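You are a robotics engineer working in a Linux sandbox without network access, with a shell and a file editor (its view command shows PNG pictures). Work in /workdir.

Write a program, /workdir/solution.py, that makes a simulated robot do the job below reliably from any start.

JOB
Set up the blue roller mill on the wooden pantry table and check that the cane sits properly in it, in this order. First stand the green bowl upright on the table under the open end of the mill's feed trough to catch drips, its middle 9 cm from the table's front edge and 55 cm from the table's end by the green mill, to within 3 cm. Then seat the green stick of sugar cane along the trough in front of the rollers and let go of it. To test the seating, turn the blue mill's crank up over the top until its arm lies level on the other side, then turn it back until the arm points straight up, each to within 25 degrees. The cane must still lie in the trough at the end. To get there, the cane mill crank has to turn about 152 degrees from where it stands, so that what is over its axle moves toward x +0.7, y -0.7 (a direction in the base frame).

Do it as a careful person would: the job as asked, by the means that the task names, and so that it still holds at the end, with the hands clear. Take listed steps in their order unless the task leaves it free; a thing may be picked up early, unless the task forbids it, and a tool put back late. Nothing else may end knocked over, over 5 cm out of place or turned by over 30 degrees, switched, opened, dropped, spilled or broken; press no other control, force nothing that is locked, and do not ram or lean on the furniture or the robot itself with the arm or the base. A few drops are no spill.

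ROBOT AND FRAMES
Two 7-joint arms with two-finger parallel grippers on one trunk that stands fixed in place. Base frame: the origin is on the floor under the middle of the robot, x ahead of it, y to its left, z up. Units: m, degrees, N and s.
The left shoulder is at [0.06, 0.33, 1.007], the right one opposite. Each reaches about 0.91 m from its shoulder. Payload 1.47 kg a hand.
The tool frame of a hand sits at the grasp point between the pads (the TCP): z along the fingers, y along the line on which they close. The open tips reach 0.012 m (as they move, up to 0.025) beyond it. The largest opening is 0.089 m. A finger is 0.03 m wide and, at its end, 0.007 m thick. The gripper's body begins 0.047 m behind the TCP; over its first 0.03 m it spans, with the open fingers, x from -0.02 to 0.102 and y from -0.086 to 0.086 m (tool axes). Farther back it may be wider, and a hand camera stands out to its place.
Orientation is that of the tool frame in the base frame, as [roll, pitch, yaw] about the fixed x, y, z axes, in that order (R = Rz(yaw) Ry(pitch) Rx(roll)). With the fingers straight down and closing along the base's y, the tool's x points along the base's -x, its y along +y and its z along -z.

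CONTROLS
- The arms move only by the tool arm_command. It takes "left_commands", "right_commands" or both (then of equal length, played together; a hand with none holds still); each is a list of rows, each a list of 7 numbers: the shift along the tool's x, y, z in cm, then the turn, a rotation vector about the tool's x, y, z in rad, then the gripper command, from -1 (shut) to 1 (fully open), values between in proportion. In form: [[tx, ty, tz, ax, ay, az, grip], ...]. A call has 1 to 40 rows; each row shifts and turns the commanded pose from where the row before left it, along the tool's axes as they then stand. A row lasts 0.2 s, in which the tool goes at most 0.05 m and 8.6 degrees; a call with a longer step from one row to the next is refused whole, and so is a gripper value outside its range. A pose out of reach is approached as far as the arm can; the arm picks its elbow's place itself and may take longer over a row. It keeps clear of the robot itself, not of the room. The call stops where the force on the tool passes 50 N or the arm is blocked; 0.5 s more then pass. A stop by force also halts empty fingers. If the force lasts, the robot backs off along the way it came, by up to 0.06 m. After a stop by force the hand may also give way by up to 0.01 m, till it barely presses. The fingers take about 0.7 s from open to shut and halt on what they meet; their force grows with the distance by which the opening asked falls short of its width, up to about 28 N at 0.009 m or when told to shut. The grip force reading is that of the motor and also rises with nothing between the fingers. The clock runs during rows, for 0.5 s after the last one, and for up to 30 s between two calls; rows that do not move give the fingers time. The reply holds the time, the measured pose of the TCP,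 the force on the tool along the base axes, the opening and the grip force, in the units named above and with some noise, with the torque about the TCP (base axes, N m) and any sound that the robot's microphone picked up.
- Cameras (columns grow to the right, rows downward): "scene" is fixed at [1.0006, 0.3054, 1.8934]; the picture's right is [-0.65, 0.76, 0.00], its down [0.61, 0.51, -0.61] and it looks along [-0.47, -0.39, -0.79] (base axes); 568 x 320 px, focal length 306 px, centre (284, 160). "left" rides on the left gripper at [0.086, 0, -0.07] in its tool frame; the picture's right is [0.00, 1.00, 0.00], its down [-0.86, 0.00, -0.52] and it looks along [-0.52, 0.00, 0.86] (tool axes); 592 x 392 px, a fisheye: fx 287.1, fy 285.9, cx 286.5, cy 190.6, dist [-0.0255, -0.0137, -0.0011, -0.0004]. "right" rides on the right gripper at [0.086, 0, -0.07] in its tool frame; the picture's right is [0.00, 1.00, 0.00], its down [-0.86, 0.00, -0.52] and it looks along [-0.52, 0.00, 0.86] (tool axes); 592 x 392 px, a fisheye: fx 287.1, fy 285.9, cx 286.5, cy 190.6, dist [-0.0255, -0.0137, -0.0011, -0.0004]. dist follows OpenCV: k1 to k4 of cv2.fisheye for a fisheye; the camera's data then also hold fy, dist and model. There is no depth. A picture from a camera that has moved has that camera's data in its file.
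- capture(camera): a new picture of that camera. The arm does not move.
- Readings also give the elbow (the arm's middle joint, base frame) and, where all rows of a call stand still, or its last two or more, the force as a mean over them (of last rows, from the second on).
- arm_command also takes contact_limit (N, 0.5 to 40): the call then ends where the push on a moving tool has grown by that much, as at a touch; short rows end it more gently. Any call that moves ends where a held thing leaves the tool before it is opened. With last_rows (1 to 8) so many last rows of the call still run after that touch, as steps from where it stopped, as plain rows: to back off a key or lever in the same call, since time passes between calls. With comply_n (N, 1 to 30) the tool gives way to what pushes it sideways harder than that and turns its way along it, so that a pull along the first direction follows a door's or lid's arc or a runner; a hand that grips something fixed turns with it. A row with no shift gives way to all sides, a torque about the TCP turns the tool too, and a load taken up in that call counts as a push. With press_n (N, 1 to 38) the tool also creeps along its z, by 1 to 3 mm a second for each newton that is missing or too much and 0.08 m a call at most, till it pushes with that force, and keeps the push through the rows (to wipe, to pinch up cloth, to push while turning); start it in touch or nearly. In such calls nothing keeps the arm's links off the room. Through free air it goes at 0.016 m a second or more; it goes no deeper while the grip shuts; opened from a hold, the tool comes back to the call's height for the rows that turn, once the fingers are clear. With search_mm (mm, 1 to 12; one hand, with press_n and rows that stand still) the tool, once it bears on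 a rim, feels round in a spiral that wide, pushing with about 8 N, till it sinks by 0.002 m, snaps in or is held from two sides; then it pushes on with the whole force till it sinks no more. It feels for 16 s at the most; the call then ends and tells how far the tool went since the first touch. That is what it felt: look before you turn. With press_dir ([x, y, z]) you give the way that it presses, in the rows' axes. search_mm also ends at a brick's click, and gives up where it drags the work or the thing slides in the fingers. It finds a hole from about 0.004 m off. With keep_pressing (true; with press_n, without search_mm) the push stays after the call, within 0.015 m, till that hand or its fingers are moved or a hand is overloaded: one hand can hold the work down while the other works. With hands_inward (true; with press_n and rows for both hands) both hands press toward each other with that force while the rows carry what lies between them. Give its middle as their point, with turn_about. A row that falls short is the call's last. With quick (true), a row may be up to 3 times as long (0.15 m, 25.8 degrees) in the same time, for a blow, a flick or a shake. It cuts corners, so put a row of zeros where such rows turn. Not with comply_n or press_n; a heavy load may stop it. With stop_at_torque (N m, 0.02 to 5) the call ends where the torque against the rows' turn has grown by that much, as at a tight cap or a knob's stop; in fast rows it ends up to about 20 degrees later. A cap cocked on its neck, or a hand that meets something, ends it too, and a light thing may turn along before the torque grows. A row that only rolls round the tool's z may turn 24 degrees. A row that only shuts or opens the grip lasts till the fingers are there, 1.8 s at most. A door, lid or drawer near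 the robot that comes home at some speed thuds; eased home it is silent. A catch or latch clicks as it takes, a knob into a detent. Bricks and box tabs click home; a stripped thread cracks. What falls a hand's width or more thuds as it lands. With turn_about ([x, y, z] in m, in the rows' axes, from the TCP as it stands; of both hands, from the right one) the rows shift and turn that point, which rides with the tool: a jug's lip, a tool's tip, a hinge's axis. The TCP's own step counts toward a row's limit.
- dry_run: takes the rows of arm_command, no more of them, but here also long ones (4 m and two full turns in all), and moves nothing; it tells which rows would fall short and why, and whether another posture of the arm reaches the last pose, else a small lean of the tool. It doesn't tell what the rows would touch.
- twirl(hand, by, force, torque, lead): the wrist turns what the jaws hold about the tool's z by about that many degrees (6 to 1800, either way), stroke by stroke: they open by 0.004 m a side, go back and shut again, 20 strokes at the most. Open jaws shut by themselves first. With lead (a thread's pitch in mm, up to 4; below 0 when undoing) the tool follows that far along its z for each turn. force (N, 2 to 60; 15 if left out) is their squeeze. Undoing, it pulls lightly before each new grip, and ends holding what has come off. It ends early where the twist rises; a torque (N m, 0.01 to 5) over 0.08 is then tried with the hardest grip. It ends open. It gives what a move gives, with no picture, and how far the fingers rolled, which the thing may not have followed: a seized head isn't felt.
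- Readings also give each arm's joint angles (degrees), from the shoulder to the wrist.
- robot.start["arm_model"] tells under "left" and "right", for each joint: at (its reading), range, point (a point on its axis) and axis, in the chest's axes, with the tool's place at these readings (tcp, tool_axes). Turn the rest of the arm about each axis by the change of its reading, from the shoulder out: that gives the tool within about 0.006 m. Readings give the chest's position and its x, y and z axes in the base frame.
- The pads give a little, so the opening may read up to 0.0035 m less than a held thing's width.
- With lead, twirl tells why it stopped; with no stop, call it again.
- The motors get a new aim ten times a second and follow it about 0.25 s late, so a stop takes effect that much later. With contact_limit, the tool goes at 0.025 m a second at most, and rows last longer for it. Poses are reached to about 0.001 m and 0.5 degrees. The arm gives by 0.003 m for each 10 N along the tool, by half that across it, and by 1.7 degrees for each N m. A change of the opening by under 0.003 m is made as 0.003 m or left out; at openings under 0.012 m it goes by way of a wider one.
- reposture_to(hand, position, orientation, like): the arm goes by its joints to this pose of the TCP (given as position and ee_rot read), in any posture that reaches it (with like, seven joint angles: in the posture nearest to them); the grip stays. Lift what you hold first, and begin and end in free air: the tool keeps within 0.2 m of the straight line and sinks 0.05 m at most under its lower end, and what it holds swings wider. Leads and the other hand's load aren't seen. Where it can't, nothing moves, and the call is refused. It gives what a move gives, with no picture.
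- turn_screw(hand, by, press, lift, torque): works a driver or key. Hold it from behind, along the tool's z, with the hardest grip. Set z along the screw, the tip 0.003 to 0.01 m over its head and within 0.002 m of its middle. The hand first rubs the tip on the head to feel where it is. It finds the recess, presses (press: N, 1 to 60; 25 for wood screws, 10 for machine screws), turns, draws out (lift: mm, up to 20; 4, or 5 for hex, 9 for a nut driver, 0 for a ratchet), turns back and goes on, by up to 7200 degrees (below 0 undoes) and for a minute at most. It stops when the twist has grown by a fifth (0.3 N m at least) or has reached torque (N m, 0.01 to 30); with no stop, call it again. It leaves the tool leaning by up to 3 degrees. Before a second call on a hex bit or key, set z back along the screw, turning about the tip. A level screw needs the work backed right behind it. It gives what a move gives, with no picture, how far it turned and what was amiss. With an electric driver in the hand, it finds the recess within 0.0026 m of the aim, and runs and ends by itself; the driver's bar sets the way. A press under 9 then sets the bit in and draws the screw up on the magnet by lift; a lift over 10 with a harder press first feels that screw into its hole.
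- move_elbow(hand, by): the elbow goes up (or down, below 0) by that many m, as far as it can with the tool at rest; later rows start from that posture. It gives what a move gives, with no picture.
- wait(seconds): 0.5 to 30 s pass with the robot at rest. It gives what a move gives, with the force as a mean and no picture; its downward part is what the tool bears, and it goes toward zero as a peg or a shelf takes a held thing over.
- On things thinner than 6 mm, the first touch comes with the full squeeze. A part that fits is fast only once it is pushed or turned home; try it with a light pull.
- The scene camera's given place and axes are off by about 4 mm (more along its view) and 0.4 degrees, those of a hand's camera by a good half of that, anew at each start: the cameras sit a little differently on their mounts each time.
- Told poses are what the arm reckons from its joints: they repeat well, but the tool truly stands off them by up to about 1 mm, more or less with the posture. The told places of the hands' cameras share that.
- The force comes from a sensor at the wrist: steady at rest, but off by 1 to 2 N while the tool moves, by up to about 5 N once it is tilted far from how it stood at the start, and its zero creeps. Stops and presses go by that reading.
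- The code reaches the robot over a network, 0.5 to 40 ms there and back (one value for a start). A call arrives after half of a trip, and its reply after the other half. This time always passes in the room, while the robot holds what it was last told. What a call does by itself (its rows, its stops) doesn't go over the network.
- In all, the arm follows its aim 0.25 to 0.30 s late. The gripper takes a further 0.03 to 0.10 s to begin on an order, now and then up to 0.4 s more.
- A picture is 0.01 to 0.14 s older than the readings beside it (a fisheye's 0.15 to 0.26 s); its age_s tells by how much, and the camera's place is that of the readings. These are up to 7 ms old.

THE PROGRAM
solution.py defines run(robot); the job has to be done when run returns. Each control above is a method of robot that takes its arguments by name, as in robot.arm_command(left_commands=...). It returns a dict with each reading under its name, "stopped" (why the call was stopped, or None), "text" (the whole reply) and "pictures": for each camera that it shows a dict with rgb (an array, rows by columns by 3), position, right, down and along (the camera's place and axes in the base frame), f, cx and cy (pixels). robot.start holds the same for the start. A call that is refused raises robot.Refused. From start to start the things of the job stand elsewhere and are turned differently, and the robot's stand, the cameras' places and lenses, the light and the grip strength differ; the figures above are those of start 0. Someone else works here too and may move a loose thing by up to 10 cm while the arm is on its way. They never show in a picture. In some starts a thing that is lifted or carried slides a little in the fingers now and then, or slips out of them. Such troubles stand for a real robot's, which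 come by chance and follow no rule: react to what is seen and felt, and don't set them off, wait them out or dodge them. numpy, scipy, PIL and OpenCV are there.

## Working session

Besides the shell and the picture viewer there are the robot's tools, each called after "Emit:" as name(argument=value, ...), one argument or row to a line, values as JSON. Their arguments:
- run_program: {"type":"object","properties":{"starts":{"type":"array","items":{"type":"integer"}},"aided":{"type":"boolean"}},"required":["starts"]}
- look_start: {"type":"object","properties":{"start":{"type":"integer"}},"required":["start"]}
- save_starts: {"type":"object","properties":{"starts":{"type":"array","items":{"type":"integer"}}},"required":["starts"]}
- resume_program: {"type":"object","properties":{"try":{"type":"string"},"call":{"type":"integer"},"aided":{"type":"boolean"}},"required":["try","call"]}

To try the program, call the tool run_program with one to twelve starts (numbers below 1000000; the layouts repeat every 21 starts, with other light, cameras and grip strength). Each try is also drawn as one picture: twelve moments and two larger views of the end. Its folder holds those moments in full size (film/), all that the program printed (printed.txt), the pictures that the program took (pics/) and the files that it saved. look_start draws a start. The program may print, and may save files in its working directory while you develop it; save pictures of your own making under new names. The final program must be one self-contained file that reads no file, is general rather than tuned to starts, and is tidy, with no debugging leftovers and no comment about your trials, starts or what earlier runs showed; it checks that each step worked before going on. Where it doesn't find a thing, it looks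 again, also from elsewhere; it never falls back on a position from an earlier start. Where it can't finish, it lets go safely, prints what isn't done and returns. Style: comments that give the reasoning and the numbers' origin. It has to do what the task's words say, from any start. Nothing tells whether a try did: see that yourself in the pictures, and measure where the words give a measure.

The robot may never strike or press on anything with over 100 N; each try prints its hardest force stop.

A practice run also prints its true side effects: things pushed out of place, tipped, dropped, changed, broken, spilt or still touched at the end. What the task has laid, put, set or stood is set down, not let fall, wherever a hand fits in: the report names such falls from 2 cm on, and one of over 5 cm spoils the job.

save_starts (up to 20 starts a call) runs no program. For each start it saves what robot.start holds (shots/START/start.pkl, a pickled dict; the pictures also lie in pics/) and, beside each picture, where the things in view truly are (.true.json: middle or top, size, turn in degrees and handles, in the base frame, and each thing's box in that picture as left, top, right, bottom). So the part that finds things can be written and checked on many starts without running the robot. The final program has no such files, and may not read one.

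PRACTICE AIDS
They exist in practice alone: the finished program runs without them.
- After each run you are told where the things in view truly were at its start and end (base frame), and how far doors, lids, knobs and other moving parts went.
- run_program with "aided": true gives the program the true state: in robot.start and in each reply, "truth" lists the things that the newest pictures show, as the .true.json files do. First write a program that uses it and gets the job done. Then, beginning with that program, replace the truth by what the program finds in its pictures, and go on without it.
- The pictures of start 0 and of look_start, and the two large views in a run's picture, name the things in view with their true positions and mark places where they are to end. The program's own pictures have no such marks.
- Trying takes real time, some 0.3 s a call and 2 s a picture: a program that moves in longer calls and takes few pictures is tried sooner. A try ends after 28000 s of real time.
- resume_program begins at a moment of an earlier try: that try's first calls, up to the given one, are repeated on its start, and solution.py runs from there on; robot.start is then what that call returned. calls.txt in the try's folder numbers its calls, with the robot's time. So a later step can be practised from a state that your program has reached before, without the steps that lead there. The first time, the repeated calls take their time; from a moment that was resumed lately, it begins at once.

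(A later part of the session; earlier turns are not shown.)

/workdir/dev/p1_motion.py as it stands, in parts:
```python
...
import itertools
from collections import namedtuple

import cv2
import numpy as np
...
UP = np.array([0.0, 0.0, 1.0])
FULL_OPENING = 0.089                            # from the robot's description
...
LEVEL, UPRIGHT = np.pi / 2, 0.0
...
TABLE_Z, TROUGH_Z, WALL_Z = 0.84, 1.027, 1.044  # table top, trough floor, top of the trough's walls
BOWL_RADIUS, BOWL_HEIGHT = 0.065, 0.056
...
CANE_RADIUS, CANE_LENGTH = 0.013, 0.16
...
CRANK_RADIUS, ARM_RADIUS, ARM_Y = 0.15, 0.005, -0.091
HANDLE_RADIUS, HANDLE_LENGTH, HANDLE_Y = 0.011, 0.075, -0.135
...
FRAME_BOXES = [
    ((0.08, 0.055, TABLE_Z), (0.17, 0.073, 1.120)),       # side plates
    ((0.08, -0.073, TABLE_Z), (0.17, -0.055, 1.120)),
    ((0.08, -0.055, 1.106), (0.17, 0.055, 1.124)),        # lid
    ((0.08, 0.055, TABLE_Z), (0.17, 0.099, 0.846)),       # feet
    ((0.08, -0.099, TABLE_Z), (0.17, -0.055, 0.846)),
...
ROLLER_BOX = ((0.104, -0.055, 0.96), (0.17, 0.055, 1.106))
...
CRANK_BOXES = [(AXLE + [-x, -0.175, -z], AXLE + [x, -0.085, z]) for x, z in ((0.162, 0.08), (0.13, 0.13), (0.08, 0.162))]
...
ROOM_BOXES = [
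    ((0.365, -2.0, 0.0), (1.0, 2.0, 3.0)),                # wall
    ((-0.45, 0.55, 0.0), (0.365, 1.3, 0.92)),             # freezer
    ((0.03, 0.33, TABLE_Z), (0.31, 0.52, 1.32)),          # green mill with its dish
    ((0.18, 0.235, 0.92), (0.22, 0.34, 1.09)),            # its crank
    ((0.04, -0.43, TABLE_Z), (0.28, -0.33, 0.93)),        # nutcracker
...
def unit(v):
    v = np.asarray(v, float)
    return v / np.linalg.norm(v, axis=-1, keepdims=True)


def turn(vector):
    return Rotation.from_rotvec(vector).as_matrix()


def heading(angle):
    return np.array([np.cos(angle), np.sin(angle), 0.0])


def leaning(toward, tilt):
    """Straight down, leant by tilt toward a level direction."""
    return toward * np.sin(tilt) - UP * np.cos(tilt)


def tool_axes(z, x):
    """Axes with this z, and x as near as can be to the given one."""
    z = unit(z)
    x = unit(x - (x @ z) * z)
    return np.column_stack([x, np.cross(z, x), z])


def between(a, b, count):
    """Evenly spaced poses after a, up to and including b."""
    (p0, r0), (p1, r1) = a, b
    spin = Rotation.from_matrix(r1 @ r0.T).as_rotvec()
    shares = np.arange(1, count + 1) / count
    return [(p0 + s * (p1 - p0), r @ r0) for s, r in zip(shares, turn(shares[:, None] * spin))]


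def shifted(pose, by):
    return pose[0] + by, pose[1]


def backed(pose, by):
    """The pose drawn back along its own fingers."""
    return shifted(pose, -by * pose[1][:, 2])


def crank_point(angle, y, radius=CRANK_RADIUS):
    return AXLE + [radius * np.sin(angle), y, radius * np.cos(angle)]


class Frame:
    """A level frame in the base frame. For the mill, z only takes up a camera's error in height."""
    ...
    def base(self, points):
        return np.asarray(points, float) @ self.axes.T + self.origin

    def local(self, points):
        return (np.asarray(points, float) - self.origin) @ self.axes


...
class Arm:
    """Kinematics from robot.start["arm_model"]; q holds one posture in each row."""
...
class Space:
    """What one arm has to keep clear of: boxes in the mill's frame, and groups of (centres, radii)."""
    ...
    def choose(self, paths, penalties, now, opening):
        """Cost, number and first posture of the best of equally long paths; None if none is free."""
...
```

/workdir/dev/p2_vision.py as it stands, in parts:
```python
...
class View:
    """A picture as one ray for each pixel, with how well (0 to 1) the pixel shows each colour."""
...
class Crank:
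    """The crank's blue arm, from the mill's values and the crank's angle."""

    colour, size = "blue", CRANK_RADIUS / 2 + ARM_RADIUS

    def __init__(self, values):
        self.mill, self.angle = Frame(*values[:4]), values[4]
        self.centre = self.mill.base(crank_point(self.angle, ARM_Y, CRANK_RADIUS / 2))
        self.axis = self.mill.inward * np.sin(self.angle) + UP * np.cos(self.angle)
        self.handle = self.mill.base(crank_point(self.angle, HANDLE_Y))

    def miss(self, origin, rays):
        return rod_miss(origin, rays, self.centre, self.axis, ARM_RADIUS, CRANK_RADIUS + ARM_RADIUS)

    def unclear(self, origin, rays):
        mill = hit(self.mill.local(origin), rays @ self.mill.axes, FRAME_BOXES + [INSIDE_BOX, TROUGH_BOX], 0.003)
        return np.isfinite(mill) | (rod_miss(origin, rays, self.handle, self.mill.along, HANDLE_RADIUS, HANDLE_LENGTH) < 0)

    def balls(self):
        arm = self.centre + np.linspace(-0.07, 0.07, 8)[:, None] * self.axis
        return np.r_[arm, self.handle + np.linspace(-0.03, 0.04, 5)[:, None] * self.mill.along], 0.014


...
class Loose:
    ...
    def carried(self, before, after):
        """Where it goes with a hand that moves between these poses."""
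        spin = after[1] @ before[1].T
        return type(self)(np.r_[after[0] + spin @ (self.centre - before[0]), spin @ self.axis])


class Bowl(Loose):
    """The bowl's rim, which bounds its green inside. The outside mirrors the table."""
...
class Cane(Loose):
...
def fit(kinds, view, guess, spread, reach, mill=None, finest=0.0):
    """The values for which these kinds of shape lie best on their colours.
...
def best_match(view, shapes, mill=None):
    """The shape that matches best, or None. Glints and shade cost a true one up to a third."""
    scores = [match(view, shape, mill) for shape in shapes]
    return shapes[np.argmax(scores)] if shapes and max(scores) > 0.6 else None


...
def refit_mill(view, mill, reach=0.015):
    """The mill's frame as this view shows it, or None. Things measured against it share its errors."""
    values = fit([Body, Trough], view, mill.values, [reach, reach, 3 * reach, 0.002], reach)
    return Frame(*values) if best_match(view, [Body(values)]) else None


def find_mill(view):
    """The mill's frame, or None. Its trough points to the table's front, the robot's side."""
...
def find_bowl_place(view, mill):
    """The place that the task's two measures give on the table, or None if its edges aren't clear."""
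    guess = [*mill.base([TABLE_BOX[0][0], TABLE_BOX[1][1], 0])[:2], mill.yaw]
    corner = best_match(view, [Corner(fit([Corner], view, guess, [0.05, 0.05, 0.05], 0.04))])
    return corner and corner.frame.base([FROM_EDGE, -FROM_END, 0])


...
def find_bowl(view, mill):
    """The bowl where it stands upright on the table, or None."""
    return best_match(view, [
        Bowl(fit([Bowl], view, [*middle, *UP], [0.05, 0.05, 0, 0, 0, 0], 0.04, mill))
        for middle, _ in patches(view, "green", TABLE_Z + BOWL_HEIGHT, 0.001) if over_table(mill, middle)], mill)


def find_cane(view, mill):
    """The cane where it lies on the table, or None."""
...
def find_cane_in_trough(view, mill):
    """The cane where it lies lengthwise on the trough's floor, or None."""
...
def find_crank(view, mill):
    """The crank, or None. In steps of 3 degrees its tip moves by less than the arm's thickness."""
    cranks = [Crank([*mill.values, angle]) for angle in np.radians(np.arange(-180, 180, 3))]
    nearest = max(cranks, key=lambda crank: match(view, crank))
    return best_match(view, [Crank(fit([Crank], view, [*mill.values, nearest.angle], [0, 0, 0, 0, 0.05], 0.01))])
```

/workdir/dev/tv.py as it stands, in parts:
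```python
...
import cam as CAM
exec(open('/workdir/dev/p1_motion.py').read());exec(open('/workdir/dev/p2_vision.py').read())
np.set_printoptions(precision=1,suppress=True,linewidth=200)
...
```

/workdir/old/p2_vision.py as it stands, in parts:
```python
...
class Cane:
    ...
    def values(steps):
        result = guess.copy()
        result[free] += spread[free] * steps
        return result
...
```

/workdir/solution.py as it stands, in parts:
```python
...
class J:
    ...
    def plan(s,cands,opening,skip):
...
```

```bash
cd /workdir && cat > dev/p3_job.py <<'E'


# ---------------------------------------------------------------------------------- moving

class Failed(Exception):
    """A step did not work; it may be begun anew from a fresh look."""


class Hand:
    """One arm's controls and its latest readings."""

    def __init__(self, robot, name):
        self.robot, self.name, self.arm = robot, name, Arm(robot.start, name)
        self.opening = FULL_OPENING             # as asked; width is as measured
        self.read(robot.start)
        self.aim = self.pose                    # as asked: rows count from it, not from the measured pose

    def read(self, reply):
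        position, angles, joints, force, self.width = (
            reply[f"{self.name}_{key}"] for key in ("position", "ee_rot", "joint angles", "wrist_force", "gripper_width"))
        self.pose = np.array(position), Rotation.from_euler("xyz", angles, degrees=True).as_matrix()
        self.joints, self.force = np.radians(joints), np.array(force)
        return reply.get("stopped")

    def look(self):
        self.read(self.robot.wait(seconds=0.5))             # the picture lags by up to 0.26 s
        return View(self.robot.capture(camera=self.name)["pictures"][self.name], self.pose, self.width)

    def command(self, rows, **limits):
        rows = [[*map(float, row), float(2 * self.opening / FULL_OPENING - 1)] for row in rows]
        return self.read(self.robot.arm_command(**{f"{self.name}_commands": rows}, **limits))

    def grip(self, opening):
        if opening != self.opening:
            self.opening = opening
            if self.command(np.zeros((4, 6))):              # the fingers take 0.7 s and may begin late
                self.aim = self.pose

    def move(self, poses, step=0.025, **limits):
        """Go through the poses on straight lines. Returns why the hand didn't get there, or None."""
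        rows = []
        for pose in poses:
            spin = Rotation.from_matrix(self.aim[1].T @ pose[1]).magnitude()
            count = max(1, np.linalg.norm(pose[0] - self.aim[0]) / step, spin / np.radians(6))   # 8.6 are allowed
            for after in between(self.aim, pose, int(np.ceil(count))):
                position, axes = self.aim
                rows.append([*(100 * (after[0] - position) @ axes), *Rotation.from_matrix(axes.T @ after[1]).as_rotvec()])
                self.aim = after
        stopped = None
        while rows and not stopped:
            stopped, rows = self.command(rows[:40], **limits), rows[40:]
        if not stopped and np.linalg.norm(self.pose[0] - self.aim[0]) > 0.015:      # more than the arm's give
            stopped = "out of reach"
        if stopped:
            self.aim = self.pose
        return stopped

    def assume(self, posture):
        """Go by the joints to this posture."""
        position, axes, _, _ = self.arm.forward(posture[None])
        angles = Rotation.from_matrix(axes[0]).as_euler("xyz", degrees=True)
        try:
            stopped = self.read(self.robot.reposture_to(hand=self.name, position=position[0].tolist(),
                                                        orientation=angles.tolist(), like=np.degrees(posture).tolist()))
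        except self.robot.Refused as refusal:
            raise Failed(f"a move was refused: {refusal}") from refusal
        self.aim = self.pose
        if stopped:
            raise Failed(f"a move was stopped: {stopped}")


# The hand's camera in the tool frame, from the robot's description: its place, and right, down, along.
LENS = np.array([0.086, 0, -0.07])
LENS_AXES = np.column_stack([[0, 1, 0], unit([-0.86, 0, -0.52]), unit([-0.52, 0, 0.86])])

# Lookouts in the mill's frame: where the camera is held and what it is aimed at. The overview is in
# line with the trough and takes in the mill, both edges of the table and what lies between.
OVERVIEW = ((-0.24, 0.0, 1.26), (0.0, 0.05, 0.95))
CRANK_VIEW = ((-0.18, 0.03, 1.26), (0.08, -0.08, 1.12))
SIDE_VIEWS = [((-0.18, 0.22, 1.22), (0.04, 0.22, TABLE_Z)), ((-0.24, -0.18, 1.3), (0.02, -0.2, TABLE_Z))]

UNDER_TROUGH = np.array([-0.105, 0.0, TABLE_Z])     # where the task's two measures meet, by the table's size
CANE_X = 0.01               # the seated cane's middle: its front end is then 14 mm short of the rollers
BOWL_TILT = np.radians(22)  # the slope of the bowl's wall: pads at this lean hold it level
STAND_OFF = 0.09            # a grasp begins this far back, where the camera sees the thing past the fingers
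ATTEMPTS = 10

# The openings that the pads read on each thing: its width less their give, with 3 to 4 mm either way.
HOLDING = {Bowl: (0.003, 0.014), Cane: (0.021, 0.03), Crank: (0.017, 0.027)}

# One way to do a step: what speaks against it, the poses to be checked, how to grip and where to put down.
Option = namedtuple("Option", "penalty path grip put", defaults=(None, None))


def camera_pose(eye, target, down):
    """The tool's pose that aims its camera, with the picture's down as near as can be to this direction."""
    down, left, along = tool_axes(target - eye, down).T
    axes = np.column_stack([-left, down, along]) @ LENS_AXES.T
    return eye - axes @ LENS, axes


def bowl_grip(toward, tilt, side, bowl):
    """A pinch on the rim's near side, the fingers leaning along the wall and the camera to one side."""
    z = leaning(toward, tilt)
    return bowl.centre - (BOWL_RADIUS - 0.002) * toward - 0.005 * z, tool_axes(z, side * np.cross(UP, toward))


def cane_grip(toward, tilt, back, cane):
    """A grip behind the middle, leaning so that the hand stays clear of the mill.

    The tips (0.024 beyond the TCP, 0.03 wide) reach 9.5 mm under the cane's axis: deep enough to hold
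    it, while they still clear the table, and the trough's floor, by 3.5 mm.
    """
    toward = unit(cane.axis * (cane.axis @ toward))
    z = leaning(toward, tilt)
    tips = cane.centre - back * toward + (0.015 * np.sin(tilt) - 0.0095) * UP
    return tips - 0.024 * z, tool_axes(z, toward)


def crank_grip(mill, tilts, angle):
    """A grip across the handle from above. The hand leans further as the crank goes over, as far
    as the wall allows, so that the handle has less to turn in the pads."""
    z = leaning(mill.inward, np.interp(angle, [-1.1, LEVEL], tilts))
    return mill.base(crank_point(angle, HANDLE_Y - 0.005)) - 0.003 * z, tool_axes(z, -mill.along)


def steps_of(angles, size):
    """The angles with even steps of at most this size filled in."""
    legs = [np.linspace(a, b, 2 + int(abs(b - a) / size))[1:] for a, b in zip(angles, angles[1:])]
    return np.concatenate([angles[:1], *legs])


# ---------------------------------------------------------------------------------- the job

class Job:
    def __init__(self, robot):
        self.robot, self.rng = robot, np.random.default_rng(0)
        self.hands = [Hand(robot, "right"), Hand(robot, "left")]
        self.hand = self.hands[0]               # the one at work; the other stays in its starting posture
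        self.mill = self.place = self.bowl = self.cane = self.crank = None
        self.been_level = self.tested = False
        self.held = self.held_at = None         # the thing in the hand, as it was with the hand at that pose
        self.trail = []                         # the poses since the hand closed in on something

    # ---- what is done

    def bowl_stands(self, within=0.022):
        """The task allows 3 cm; the rest is left for the errors of seeing the bowl and its place."""
        return self.bowl is not None and np.linalg.norm((self.bowl.centre - self.place)[:2]) < within

    def cane_in_trough(self):
        return self.cane is not None and self.cane.centre[2] > TROUGH_Z

    def cane_seated(self):
        return self.cane_in_trough() and abs(self.mill.local(self.cane.centre)[0] - CANE_X) < 0.018

    def undone(self):
        steps = (("standing the bowl under the trough", self.bowl_stands()),
                 ("seating the cane", self.cane_seated()), ("turning the crank over and back", self.tested))
        return [step for step, done in steps if not done]

    # ---- getting about

    def space(self, hand, without=None):
        other = self.hands[hand is self.hands[0]].arm
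        centres, radii = other.balls(other.home[None], FULL_OPENING)
        mast = np.array([[-0.03, 0, z] for z in np.arange(0.75, 1.8, 0.07)])
        balls = [(centres[0], radii + 0.02), (mast, 0.06)]
        balls += [thing.balls() for thing in (self.bowl, self.cane, self.crank) if thing not in (None, without)]
        boxes = FRAME_BOXES + [ROLLER_BOX] + ROOM_BOXES + (CRANK_BOXES if self.crank is None else [])
        return Space(hand.arm, self.mill, boxes, balls, self.rng)

    def travel(self, posture):
        route = self.space(self.hand).route(self.hand.joints, posture, self.hand.opening)
        if route is None:
            raise Failed("the arm has no free way")
        for stop in route:
            self.hand.assume(stop)

    def begin(self, options, opening, without=None):
        """Bring the better hand to the start of the best option, and return that option."""
        plans = []
        for hand in self.hands:
            near = [option for option in options
                    if max(np.linalg.norm(p - hand.arm.points[0]) for p, _ in option.path) < 0.92]      # its reach
            best = near and self.space(hand, without).choose(
                [option.path for option in near], [option.penalty for option in near], hand.joints, opening)
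            if best:
                plans.append((best[0] + 0.5 * (hand is not self.hand), hand, near[best[1]], best[2]))
        if not plans:
            raise Failed("neither arm has room for the next move")
        _, hand, option, posture = min(plans, key=lambda plan: plan[0])
        if hand is not self.hand:
            self.travel(self.hand.arm.home)
            self.hand = hand
        self.travel(posture)
        hand.grip(opening)
        return option

    # ---- looking

    def views_from(self, lookouts):
        """A view from each lookout, or from near it, that an arm can reach."""
        for eye, target in lookouts:
            options = []
            for *offset, down in itertools.product((0, -0.05, -0.1), (0, -0.06), (0, -0.05), (1, -1)):
                # With the camera on the robot's side, the fingers don't hide the table's edge.
                pose = camera_pose(self.mill.base(np.add(eye, offset)), self.mill.base(target), down * self.mill.inward)
                options.append(Option(10 * np.linalg.norm(offset) + 1 - down, [pose]))
            try:
                self.begin(options, FULL_OPENING)
            except Failed:
                continue
            yield self.hand.look()

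    def first_views(self):
        """Views for as long as nothing is known of the room: the hands only turn where they stand."""
        yield View(self.robot.capture(camera="scene")["pictures"]["scene"])
        for hand in self.hands:
            position, axes = start = hand.aim
            views = []
            for yaw in np.radians([-40, 0, 40]):
                hand.move([(position, turn(yaw * UP) @ turn([0, -0.4, 0]) @ axes)])
                views.append(hand.look())
            hand.move([start])
            yield from views

    def survey(self):
        """Measure the mill from near by and find bowl and cane, from further lookouts if need be."""
        self.mill = self.mill or next(filter(None, map(find_mill, self.first_views())), None)
        if self.mill is None:
            raise Failed("the blue mill isn't to be seen")
        bowl = cane = None
        for view in self.views_from([OVERVIEW] + SIDE_VIEWS):
            mill = refit_mill(view, self.mill, 0.03)
            if self.place is None:
                mill = mill or find_mill(view)
                if mill is None:
                    continue
                mill = refit_mill(view, mill) or mill
                self.mill = Frame(*mill.values[:3])
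                # The place is given twice, by the trough and by the table's edges; they check each other.
                self.place, measured = self.mill.base(UNDER_TROUGH), find_bowl_place(view, mill)
                if measured is not None and np.linalg.norm(measured - self.place) < 0.03:
                    self.place = (self.place + measured) / 2
            mill = mill or self.mill
            bowl = bowl or find_bowl(view, mill)
            cane = cane or find_cane_in_trough(view, mill) or find_cane(view, mill)
            if bowl and cane:
                break
        else:
            if self.place is None:
                raise Failed("the blue mill can't be measured from near by")
            view = View(self.robot.capture(camera="scene")["pictures"]["scene"])
            bowl, cane = bowl or find_bowl(view, self.mill), cane or find_cane(view, self.mill)
        self.bowl, self.cane = bowl, cane

    def measure_crank(self, views):
        for view in views:
            crank = find_crank(view, refit_mill(view, self.mill) or self.mill)
            if crank:
                self.crank = Crank([*self.mill.values, crank.angle])
                return
        raise Failed("the crank isn't to be seen")

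    # ---- handling

    def check_hold(self, kind):
        low, high = HOLDING[kind]
        if not low < self.hand.width < high:
            self.held = None
            raise Failed(f"the {kind.name} isn't in the hand")

    def close_on(self, kind, pose):
        self.trail = [pose]
        if self.hand.move([pose], contact_limit=5):
            raise Failed(f"the fingers met something on their way to the {kind.name}")
        self.hand.grip(0)
        self.check_hold(kind)

    def take(self, thing, grip, find):
        """Close in on a loose thing. It is found anew on the way, as someone may have moved it."""
        for gap in (0.06, 0.04, None):
            seen = find(self.hand.look(), self.mill)
            if seen is None or np.linalg.norm(grip(seen)[0] - grip(thing)[0]) > 0.02:
                raise Failed(f"the {thing.name} isn't where it was")
            thing = seen
            if gap:
                self.trail = [grip(thing)]
                if self.hand.move([backed(grip(thing), gap)], contact_limit=8):
                    raise Failed(f"the hand met something on its way to the {thing.name}")
        self.close_on(type(thing), grip(thing))
        self.held, self.held_at = thing, self.hand.pose

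    def carry(self, poses, **limits):
        stopped = self.hand.move(poses, step=0.02, **limits)
        self.check_hold(type(self.held))
        if stopped:
            raise Failed(f"the {self.held.name} met something on its way")
        self.trail += poses

    def corrected(self, put, goal, view):
        """The pose near the planned one that brings the held thing, as the view shows it, onto the goal."""
        kind = type(self.held)
        self.check_hold(kind)
        expected = self.held.carried(self.held_at, self.hand.pose).values
        seen = best_match(view, [kind(fit([kind], view, expected, [0.015] * 3 + [0.2] * 3, reach)) for reach in (0.015, 0.045)])
        if seen:
            self.held, self.held_at = seen, self.hand.pose
        axis = self.held.carried(self.held_at, put).axis
        spin = np.cross(axis, goal.axis) * np.sign(axis @ goal.axis)
        sine = np.linalg.norm(spin) + 1e-9
        excess = max(np.arcsin(min(sine, 1)) - np.radians(3), 0)        # one view tells a lean to 3 degrees
        put = put[0], turn(spin / sine * excess) @ put[1]
        return shifted(put, goal.centre - self.held.carried(self.held_at, put).centre)

    def lower(self, put):
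        """Go down until the held thing bears on something; returns how far above put that is."""
        for _ in range(2):                      # the sensor's noise may pass for a touch, but hardly twice
            self.hand.move([shifted(put, -0.012 * UP)], step=0.004, contact_limit=3)
            height = self.hand.pose[0][2] - put[0][2]
            if height < 0.009:
                break
        return height

    def release(self, opening, way_out):
        self.hand.grip(opening)
        self.held, self.trail = None, []
        self.hand.move(way_out)

    def let_go(self):
        """Leave an unfinished step: set a held thing down where it was taken, open and draw back."""
        if self.held is not None:
            self.hand.move(self.trail[:0:-1], step=0.02)
            self.lower(self.trail[0])
        if self.trail:
            squeezing = self.hand.opening == 0 and self.hand.width > 0.002
            self.hand.grip(min(self.hand.width + 0.02, FULL_OPENING) if squeezing else self.hand.opening)
            self.hand.move([backed(self.hand.pose, 0.06)], contact_limit=10)
        self.held, self.trail = None, []

    # ---- the three steps

    def stand_bowl(self):
        if self.bowl is None:
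            raise Failed("the bowl isn't to be seen upright on the table")
        goal, lift = Bowl([*(self.place + BOWL_HEIGHT * UP), *UP]), 0.03 * UP       # just clears the lying cane
        # The bowl first comes forward, to 3.5 cm in front of the mill's legs, and only then goes across.
        forward = min(-0.02 - self.mill.local(self.bowl.centre)[0], 0) * self.mill.inward
        options = []
        for first, tilt, side, last in itertools.product(range(-30, 121, 15), (0, 10, 20, 30), (1, -1), (0, 25, 50)):
            # A stronger lean reaches farther, but tips the bowl by as much until it is levelled again.
            grip = partial(bowl_grip, heading(self.mill.yaw + np.radians(first)), BOWL_TILT + np.radians(tilt), side)
            put = bowl_grip(heading(self.mill.yaw + np.radians(last)), BOWL_TILT, side, goal)
            at = grip(self.bowl)
            clear = shifted(at, lift + forward)
            path = [backed(at, STAND_OFF), backed(at, 0.04), at] + between(shifted(at, 0.4 * lift), clear, 2)
            path += between(clear, shifted(put, lift), 6) + [put, backed(put, STAND_OFF)]
            options.append(Option(0.06 * tilt, path, grip, put))
        option = self.begin(options, 0.04, without=self.bowl)

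        self.take(self.bowl, option.grip, find_bowl)
        self.bowl, at = None, self.trail[0]
        self.carry([shifted(at, 0.4 * lift), shifted(at, lift + forward)])
        self.carry([shifted(self.corrected(option.put, goal, self.hand.look()), lift)])
        if self.lower(self.corrected(option.put, goal, self.hand.look())) > 0.018:
            raise Failed("the bowl doesn't come down on the table")
        self.release(0.03, [backed(self.hand.pose, STAND_OFF)])
        self.bowl = find_bowl(self.hand.look(), self.mill)
        if not self.bowl_stands(within=0.015):
            raise Failed("the bowl doesn't stand in its place")

    def seat_cane(self):
        if self.cane is None:
            raise Failed("the cane isn't to be seen on the table or in the trough")

        def goal(mill):
            return Cane([*mill.base([CANE_X, 0, TROUGH_Z + CANE_RADIUS]), *mill.inward])

        # The cane rises in front of the mill and beside the trough, where its whole length has room to
        # turn. It comes over the trough 18 mm above the walls and 3 cm farther from the rollers.
        x, y, _ = self.mill.local(self.cane.centre)
        aside = min(-0.06 - x, 0) * self.mill.inward + np.copysign(max(0.15 - abs(y), 0), y) * self.mill.along
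        ways = [0.04 * UP, aside + 0.06 * UP, aside + 0.22 * UP]
        over = 0.035 * UP - 0.03 * self.mill.inward
        options = []
        for sign, tilt, back in itertools.product((1, -1), np.radians([22, 30, 38, 46]), (0.03, 0.045)):
            # The nearer to the middle and the more upright the grip, the less the cane's weight turns it.
            grip = partial(cane_grip, sign * self.cane.axis, tilt, back)
            at, put = grip(self.cane), cane_grip(self.mill.inward, tilt, back, goal(self.mill))
            low, clear, high = (shifted(at, way) for way in ways)
            path = [backed(at, STAND_OFF), backed(at, 0.04), at, low, clear] + between(clear, high, 3)
            path += between(high, shifted(put, over), 8) + [put, backed(shifted(put, 0.025 * UP), 0.06)]
            options.append(Option(1.7 * tilt + 10 * back, path, grip, put))
        option = self.begin(options, 0.055, without=self.cane)

        self.take(self.cane, option.grip, find_cane)
        self.cane, at = None, self.trail[0]
        self.carry([shifted(at, way) for way in ways])
        self.carry([shifted(self.corrected(option.put, goal(self.mill), self.hand.look()), over)])

        # With the cane between them the tips have 4 mm to each wall. Cane and trough are taken from
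        # the same picture, so that the camera's own error drops out.
        def aligned():
            view = self.hand.look()
            mill = refit_mill(view, self.mill) or self.mill
            return self.corrected(option.put, goal(Frame(*mill.values[:3])), view)

        for _ in range(3):
            self.carry([shifted(aligned(), 0.018 * UP)], contact_limit=5)
            height = self.lower(aligned())
            if height < 0.009:                  # on the walls, the tips would stand 13 mm too high
                break
            self.carry([shifted(self.hand.pose, 0.015 * UP)])
        else:
            raise Failed("the cane doesn't go into the trough")
        above = shifted(self.hand.pose, 0.025 * UP)
        self.release(0.031, [above, backed(above, 0.06)])       # wider, the tips would press on the walls
        view = self.hand.look()
        self.cane = find_cane_in_trough(view, refit_mill(view, self.mill) or self.mill)
        if not self.cane_seated():
            raise Failed("the cane doesn't lie in its place in the trough")
        self.measure_crank(itertools.chain([view], self.views_from([CRANK_VIEW, OVERVIEW])))

    def test_crank(self):
        if self.crank is None:
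            self.measure_crank(self.views_from([CRANK_VIEW, OVERVIEW]))
        # From the trough's side the way to LEVEL leads over the top.
        angles = steps_of([self.crank.angle] + ([] if self.been_level else [LEVEL]) + [UPRIGHT], np.radians(10))
        options = []
        for tilts in itertools.product(np.radians([-30, -15, 0, 15, 30]), np.radians([20, 30, 40, 50])):
            grip = partial(crank_grip, self.mill, tilts)
            path = [backed(grip(angles[0]), 0.08), *map(grip, angles), backed(grip(UPRIGHT), 0.04), backed(grip(UPRIGHT), 0.07)]
            options.append(Option(0.6 * (tilts[0] - tilts[1]), path, grip))
        grip = self.begin(options, 0.055, without=self.crank).grip

        hand, slack, unloaded = self.hand, np.zeros(3), self.hand.force
        self.close_on(Crank, grip(angles[0]))
        for before, angle in zip(angles, angles[1:]):
            # The axle's place is known to a few mm, and the handle creeps in the pads. So the hand gives
            # way, by about the arm's own 0.2 mm for each N, to any force that doesn't turn the crank.
            push, tangent = hand.force - unloaded, np.cross(self.mill.along, self.crank.axis)
            slack += 0.0002 * (push - (push @ tangent) * tangent)
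            slack /= max(1, np.linalg.norm(slack) / 0.015)
            stopped = hand.move([shifted(grip(a), slack) for a in np.linspace(before, angle, 4)[1:]], contact_limit=25)
            self.crank = None                   # unknown, unless the handle has come along
            self.check_hold(Crank)
            if stopped:
                raise Failed("the crank doesn't turn freely")
            self.crank = Crank([*self.mill.values, angle])
            self.been_level |= angle == LEVEL   # the pads on the handle place it to within 10 degrees
        self.release(0.05, [backed(hand.pose, 0.07)])
        self.measure_crank(self.views_from([CRANK_VIEW, OVERVIEW] + SIDE_VIEWS))
        self.tested = abs(self.crank.angle - UPRIGHT) < np.radians(15)      # the task allows 25

    def advance(self):
        """Look everything over and do, in their order, the steps that are open. True if none was."""
        self.survey()
        if not self.undone():
            return True
        if not self.bowl_stands():
            self.stand_bowl()
        if not self.cane_seated():
            self.been_level = self.tested = False       # a test only counts for the cane as it lies
            self.seat_cane()
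        if not self.tested:
            self.test_crank()
        return False


def run(robot):
    job, trouble = Job(robot), None
    for _ in range(ATTEMPTS):
        try:
            if job.advance():
                print("Done: the bowl stands in its place, the cane lies in the trough, the crank went over and back.")
                return
        except Failed as failure:
            trouble = failure
        finally:
            job.let_go()
    print(f"Not done: {', '.join(job.undone()) or 'the last look over the work'}. Last trouble: {trouble}.")
E
python3 - <<'E'
s=open('/workdir/dev/p1_motion.py').read()
s=s.replace("from collections import namedtuple\n","from collections import namedtuple\nfrom functools import partial\n")
open('/workdir/dev/p1_motion.py','w').write(s)
s=open('/workdir/dev/p2_vision.py').read()
s=s.replace('''    colour, size = "blue", CRANK_RADIUS / 2 + ARM_RADIUS''','''    name, colour, size = "crank", "blue", CRANK_RADIUS / 2 + ARM_RADIUS''')
open('/workdir/dev/p2_vision.py','w').write(s)
E
cat > dev/p4_dev.py <<'E'


# ======== dev wrapper (never in the final file)
import pickle, time, traceback
np.set_printoptions(precision=1, suppress=True, linewidth=200)
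LOG, PICS, TH, CUR = [], [], {}, {}
def say(*a): LOG.append(' '.join(str(x) for x in a))
def _truthline():
    if 'cane mill trough' not in TH: return ''
    if 'm' not in CUR:
        t = TH['cane mill trough']; CUR['m'] = Frame(*t['top'][:2], np.radians(t['yaw']))
    m = CUR['m']; b, c, k = TH.get('bowl'), TH.get('piece of sugar cane'), TH.get('cane mill crank')
    return ' '.join([f"B{(1000*m.local(b['centre'])).round().astype(int)}t{b['tilt']}" if b else '',
        f"C{(1000*m.local(c['centre'])).round().astype(int)}y{(c['yaw']-np.degrees(m.yaw)+90)%180-90:.0f}h{1000*(c['foot_top_z'][1]-c['foot_top_z'][0]):.0f}" if c else '', f"K{k['now']-180:.1f}" if k else ''])
class Spy:
    def __init__(s, robot): s.r = robot; s.start = robot.start; s.Refused = robot.Refused; s.note(robot.start); s.last = robot.start; s.n = 0
    def note(s, r):
        for t in r.get('truth') or []:
            if t['name'] == 'bowl' and t['size'][0] < .12: continue
            TH[t['name']] = t
    def __getattr__(s, name):
        def call(**kw):
            s.n += 1
            try: r = getattr(s.r, name)(**kw)
            except s.r.Refused as e:
                say('  REFUSED', name, e); raise
            s.note(r)
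            if name == 'capture':
                c = kw['camera']; PICS.append(dict(tag=CUR.get('tag', ''), cam=c, pic=r['pictures'][c], truth=r.get('truth', []), last={k: v for k, v in s.last.items() if k not in ('pictures', 'arm_model', 'truth')}))
                say(f'  #{s.n} pic{len(PICS)-1} {c} t={s.last["clock"]}', _truthline())
            else:
                s.last = r; j = CUR['job']; h = j.hand.name
                extra = [l for l in r['text'].split('\n') if l and not l.startswith(('left', 'right', 'chest', 'clock', 'truth'))]
                if name != 'wait' or extra:
                    m = CUR.get('m') or j.mill or Frame(0, 0, 0)
                    say(f'  #{s.n} {name[:3]} {h[0]} t={r["clock"]} p', (1000*m.local(r[h+'_position'])).round().astype(int), 'F', np.array(r[h+'_wrist_force'])@m.axes, 'w', r[h+'_gripper_width'], r['stopped'] or '', str(extra)[:200] if extra else '')
            return r
        return call
def _wrap(cls, name, show=None):
    f = getattr(cls, name)
    def g(self, *a, **k):
        t = time.process_time()
        if name in ('survey', 'stand_bowl', 'seat_cane', 'test_crank', 'measure_crank'): CUR['tag'] = name; say(name)
        try: r = f(self, *a, **k)
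        except Failed as e:
            if name == 'advance': say('FAILED', e); CUR.setdefault('fails', []).append(str(e))
            raise
        if show: say(f' {name}', show(self, r, *a), f'({time.process_time()-t:.1f}s)')
        return r
    setattr(cls, name, g)
def _loc(t):
    m = CUR.get('m') or CUR['job'].mill
    return t and f'{(1000*m.local(t.centre)).round().astype(int)}ax{(100*t.axis@m.axes).round().astype(int)}'
def _mill(j):
    m = CUR.get('m') or j.mill
    return f'mill{1000*m.local(j.mill.origin)[:2]} {np.degrees(j.mill.yaw-m.yaw):.1f} place{1000*m.local(j.place)[:2]}'
_wrap(Job, 'advance'); _wrap(Job, 'stand_bowl', lambda j, r: _loc(j.bowl)); _wrap(Job, 'seat_cane', lambda j, r: _loc(j.cane)); _wrap(Job, 'test_crank')
_wrap(Job, 'survey', lambda j, r: f'{_mill(j)} bowl {_loc(j.bowl)} cane {_loc(j.cane)}')
_wrap(Job, 'measure_crank', lambda j, r, *a: f'{np.degrees(j.crank.angle):.1f}')
_wrap(Job, 'corrected', lambda j, r, put, goal, v: f'seen={j.held_at is j.hand.pose} {_loc(j.held)} shift{1000*(r[0]-put[0])@j.mill.axes} turn {np.degrees(Rotation.from_matrix(r[1]@put[1].T).magnitude()):.1f}')
_wrap(Job, 'lower', lambda j, r, *a: f'{1000*r:.1f}')
_wrap(Job, 'take', lambda j, r, *a: _loc(j.held))
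_wrap(Job, 'begin', lambda j, r, *a: f'{j.hand.name} pen {r.penalty:.2f} z{(100*r.path[0][1][:,2]@j.mill.axes).round()} q{np.degrees(j.hand.joints).round()}')
_wrap(Space, 'choose', lambda s, r, *a: r and f'{r[0]:.2f}')
_wrap(Space, 'route', lambda s, r, *a: r and len(r))
_init = Job.__init__
def _init2(self, robot): CUR['job'] = self; _init(self, robot)
Job.__init__ = _init2
_run = run
def run(robot):
    spy = Spy(robot); _truthline()
    try: _run(spy)
    except Exception:
        say(traceback.format_exc()); print(traceback.format_exc()[-600:])
    finally:
        print('t', spy.last['clock'], CUR.get('fails', ''))
        open('log.txt', 'w').write('\n'.join(LOG) + '\n'); pickle.dump(PICS, open('log.pkl', 'wb'))
E
cat > mk.sh <<'E'
#!/bin/sh
cd /workdir; cat dev/p1_motion.py dev/p2_vision.py dev/p3_job.py > solution.py
[ "$1" = dev ] && cat dev/p4_dev.py >> solution.py
python3 -c "import ast;ast.parse(open('solution.py').read())" && wc -l solution.py
E
chmod +x mk.sh; ./mk.sh dev; python3 -c "import solution"
```

```text
1218 solution.py
```

Emit:
run_program(
  starts=[0],
  aided=true,
)

```text
start 0: the program ran to its end; ended at 231 s after 148 calls; force stops 0; side effects: none; picture: runs/007_start0/film.png
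truly, at the start (base frame, m): bowl middle [0.78, -0.084, 0.868], turned 138.0 degrees; pantry table top [0.556, -0.457, 0.84], turned -45.0 degrees; piece of sugar cane middle [0.752, 0.054, 0.853], turned -135.0 degrees; cane mill trough top [0.694, -0.198, 1.027], turned -45.0 degrees; cane mill crank middle [0.627, -0.299, 1.128], turned to 118.0 degrees (shut 0.0, open 360.0)
truly, at the end (base frame, m): bowl middle [0.622, -0.14, 0.868], turned 122.0 degrees; pantry table top [0.556, -0.457, 0.84], turned -45.0 degrees; piece of sugar cane middle [0.701, -0.206, 1.04], turned 135.0 degrees; cane mill trough top [0.694, -0.198, 1.027], turned -45.0 degrees; cane mill crank middle [0.726, -0.397, 1.182], turned to 199.6 degrees (shut 0.0, open 360.0); upper cane roller middle [0.782, -0.287, 1.074], turned to -199.6 degrees (shut 0.0, open 360.0); lower cane roller middle [0.782, -0.287, 1.006], turned to 199.6 degrees (shut 0.0, open 360.0); bar glass middle [0.782, -0.287, 0.887], turned -45.0 degrees; walnut middle [0.461, -0.28, 0.856], turned -48.0 degrees; walnut middle [0.457, -0.325, 0.857], turned -56.0 degrees; wooden nut dish middle [0.45, -0.308, 0.856], turned -45.0 degrees; walnut middle [0.421, -0.323, 0.857], turned -44.0 degrees; corn mill crank middle [1.04, -0.135, 0.971], turned to 0.0 degrees (shut 0.0, open 360.0)
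truly, parts that move: cane mill crank turns from 0 (shut) to 360 (open) degrees: 118 at the start, 117.5 to 263.8 on the way, 199.6 at the end; upper cane roller turns from 0 (shut) to 360 (open) degrees: -118 at the start, -263.8 to -117.5 on the way, -199.6 at the end; lower cane roller turns from 0 (shut) to 360 (open) degrees: 118 at the start, 117.5 to 263.8 on the way, 199.6 at the end; corn mill crank turns from 0 (shut) to 360 (open) degrees: 0 at the start, 0 to 0 on the way, 0 at the end; nut cracker lever turns from -100 (shut) to 0 (open) degrees: -100 at the start, -100 to -100 on the way, -100 at the end
Not done: seating the cane, turning the crank over and back. Last trouble: the cane isn't where it was.
t 231.2 ["the bowl doesn't stand in its place", 'the fingers met something on their way to the cane', "the crank isn't in the hand", 'neither arm has room for the next move', 'neither arm has room for the next move', 'neither arm has room for the next move', 'neither arm has room for the next move', "the cane isn't where it was", "the cane isn't where it was", "the cane isn't where it was"]
```

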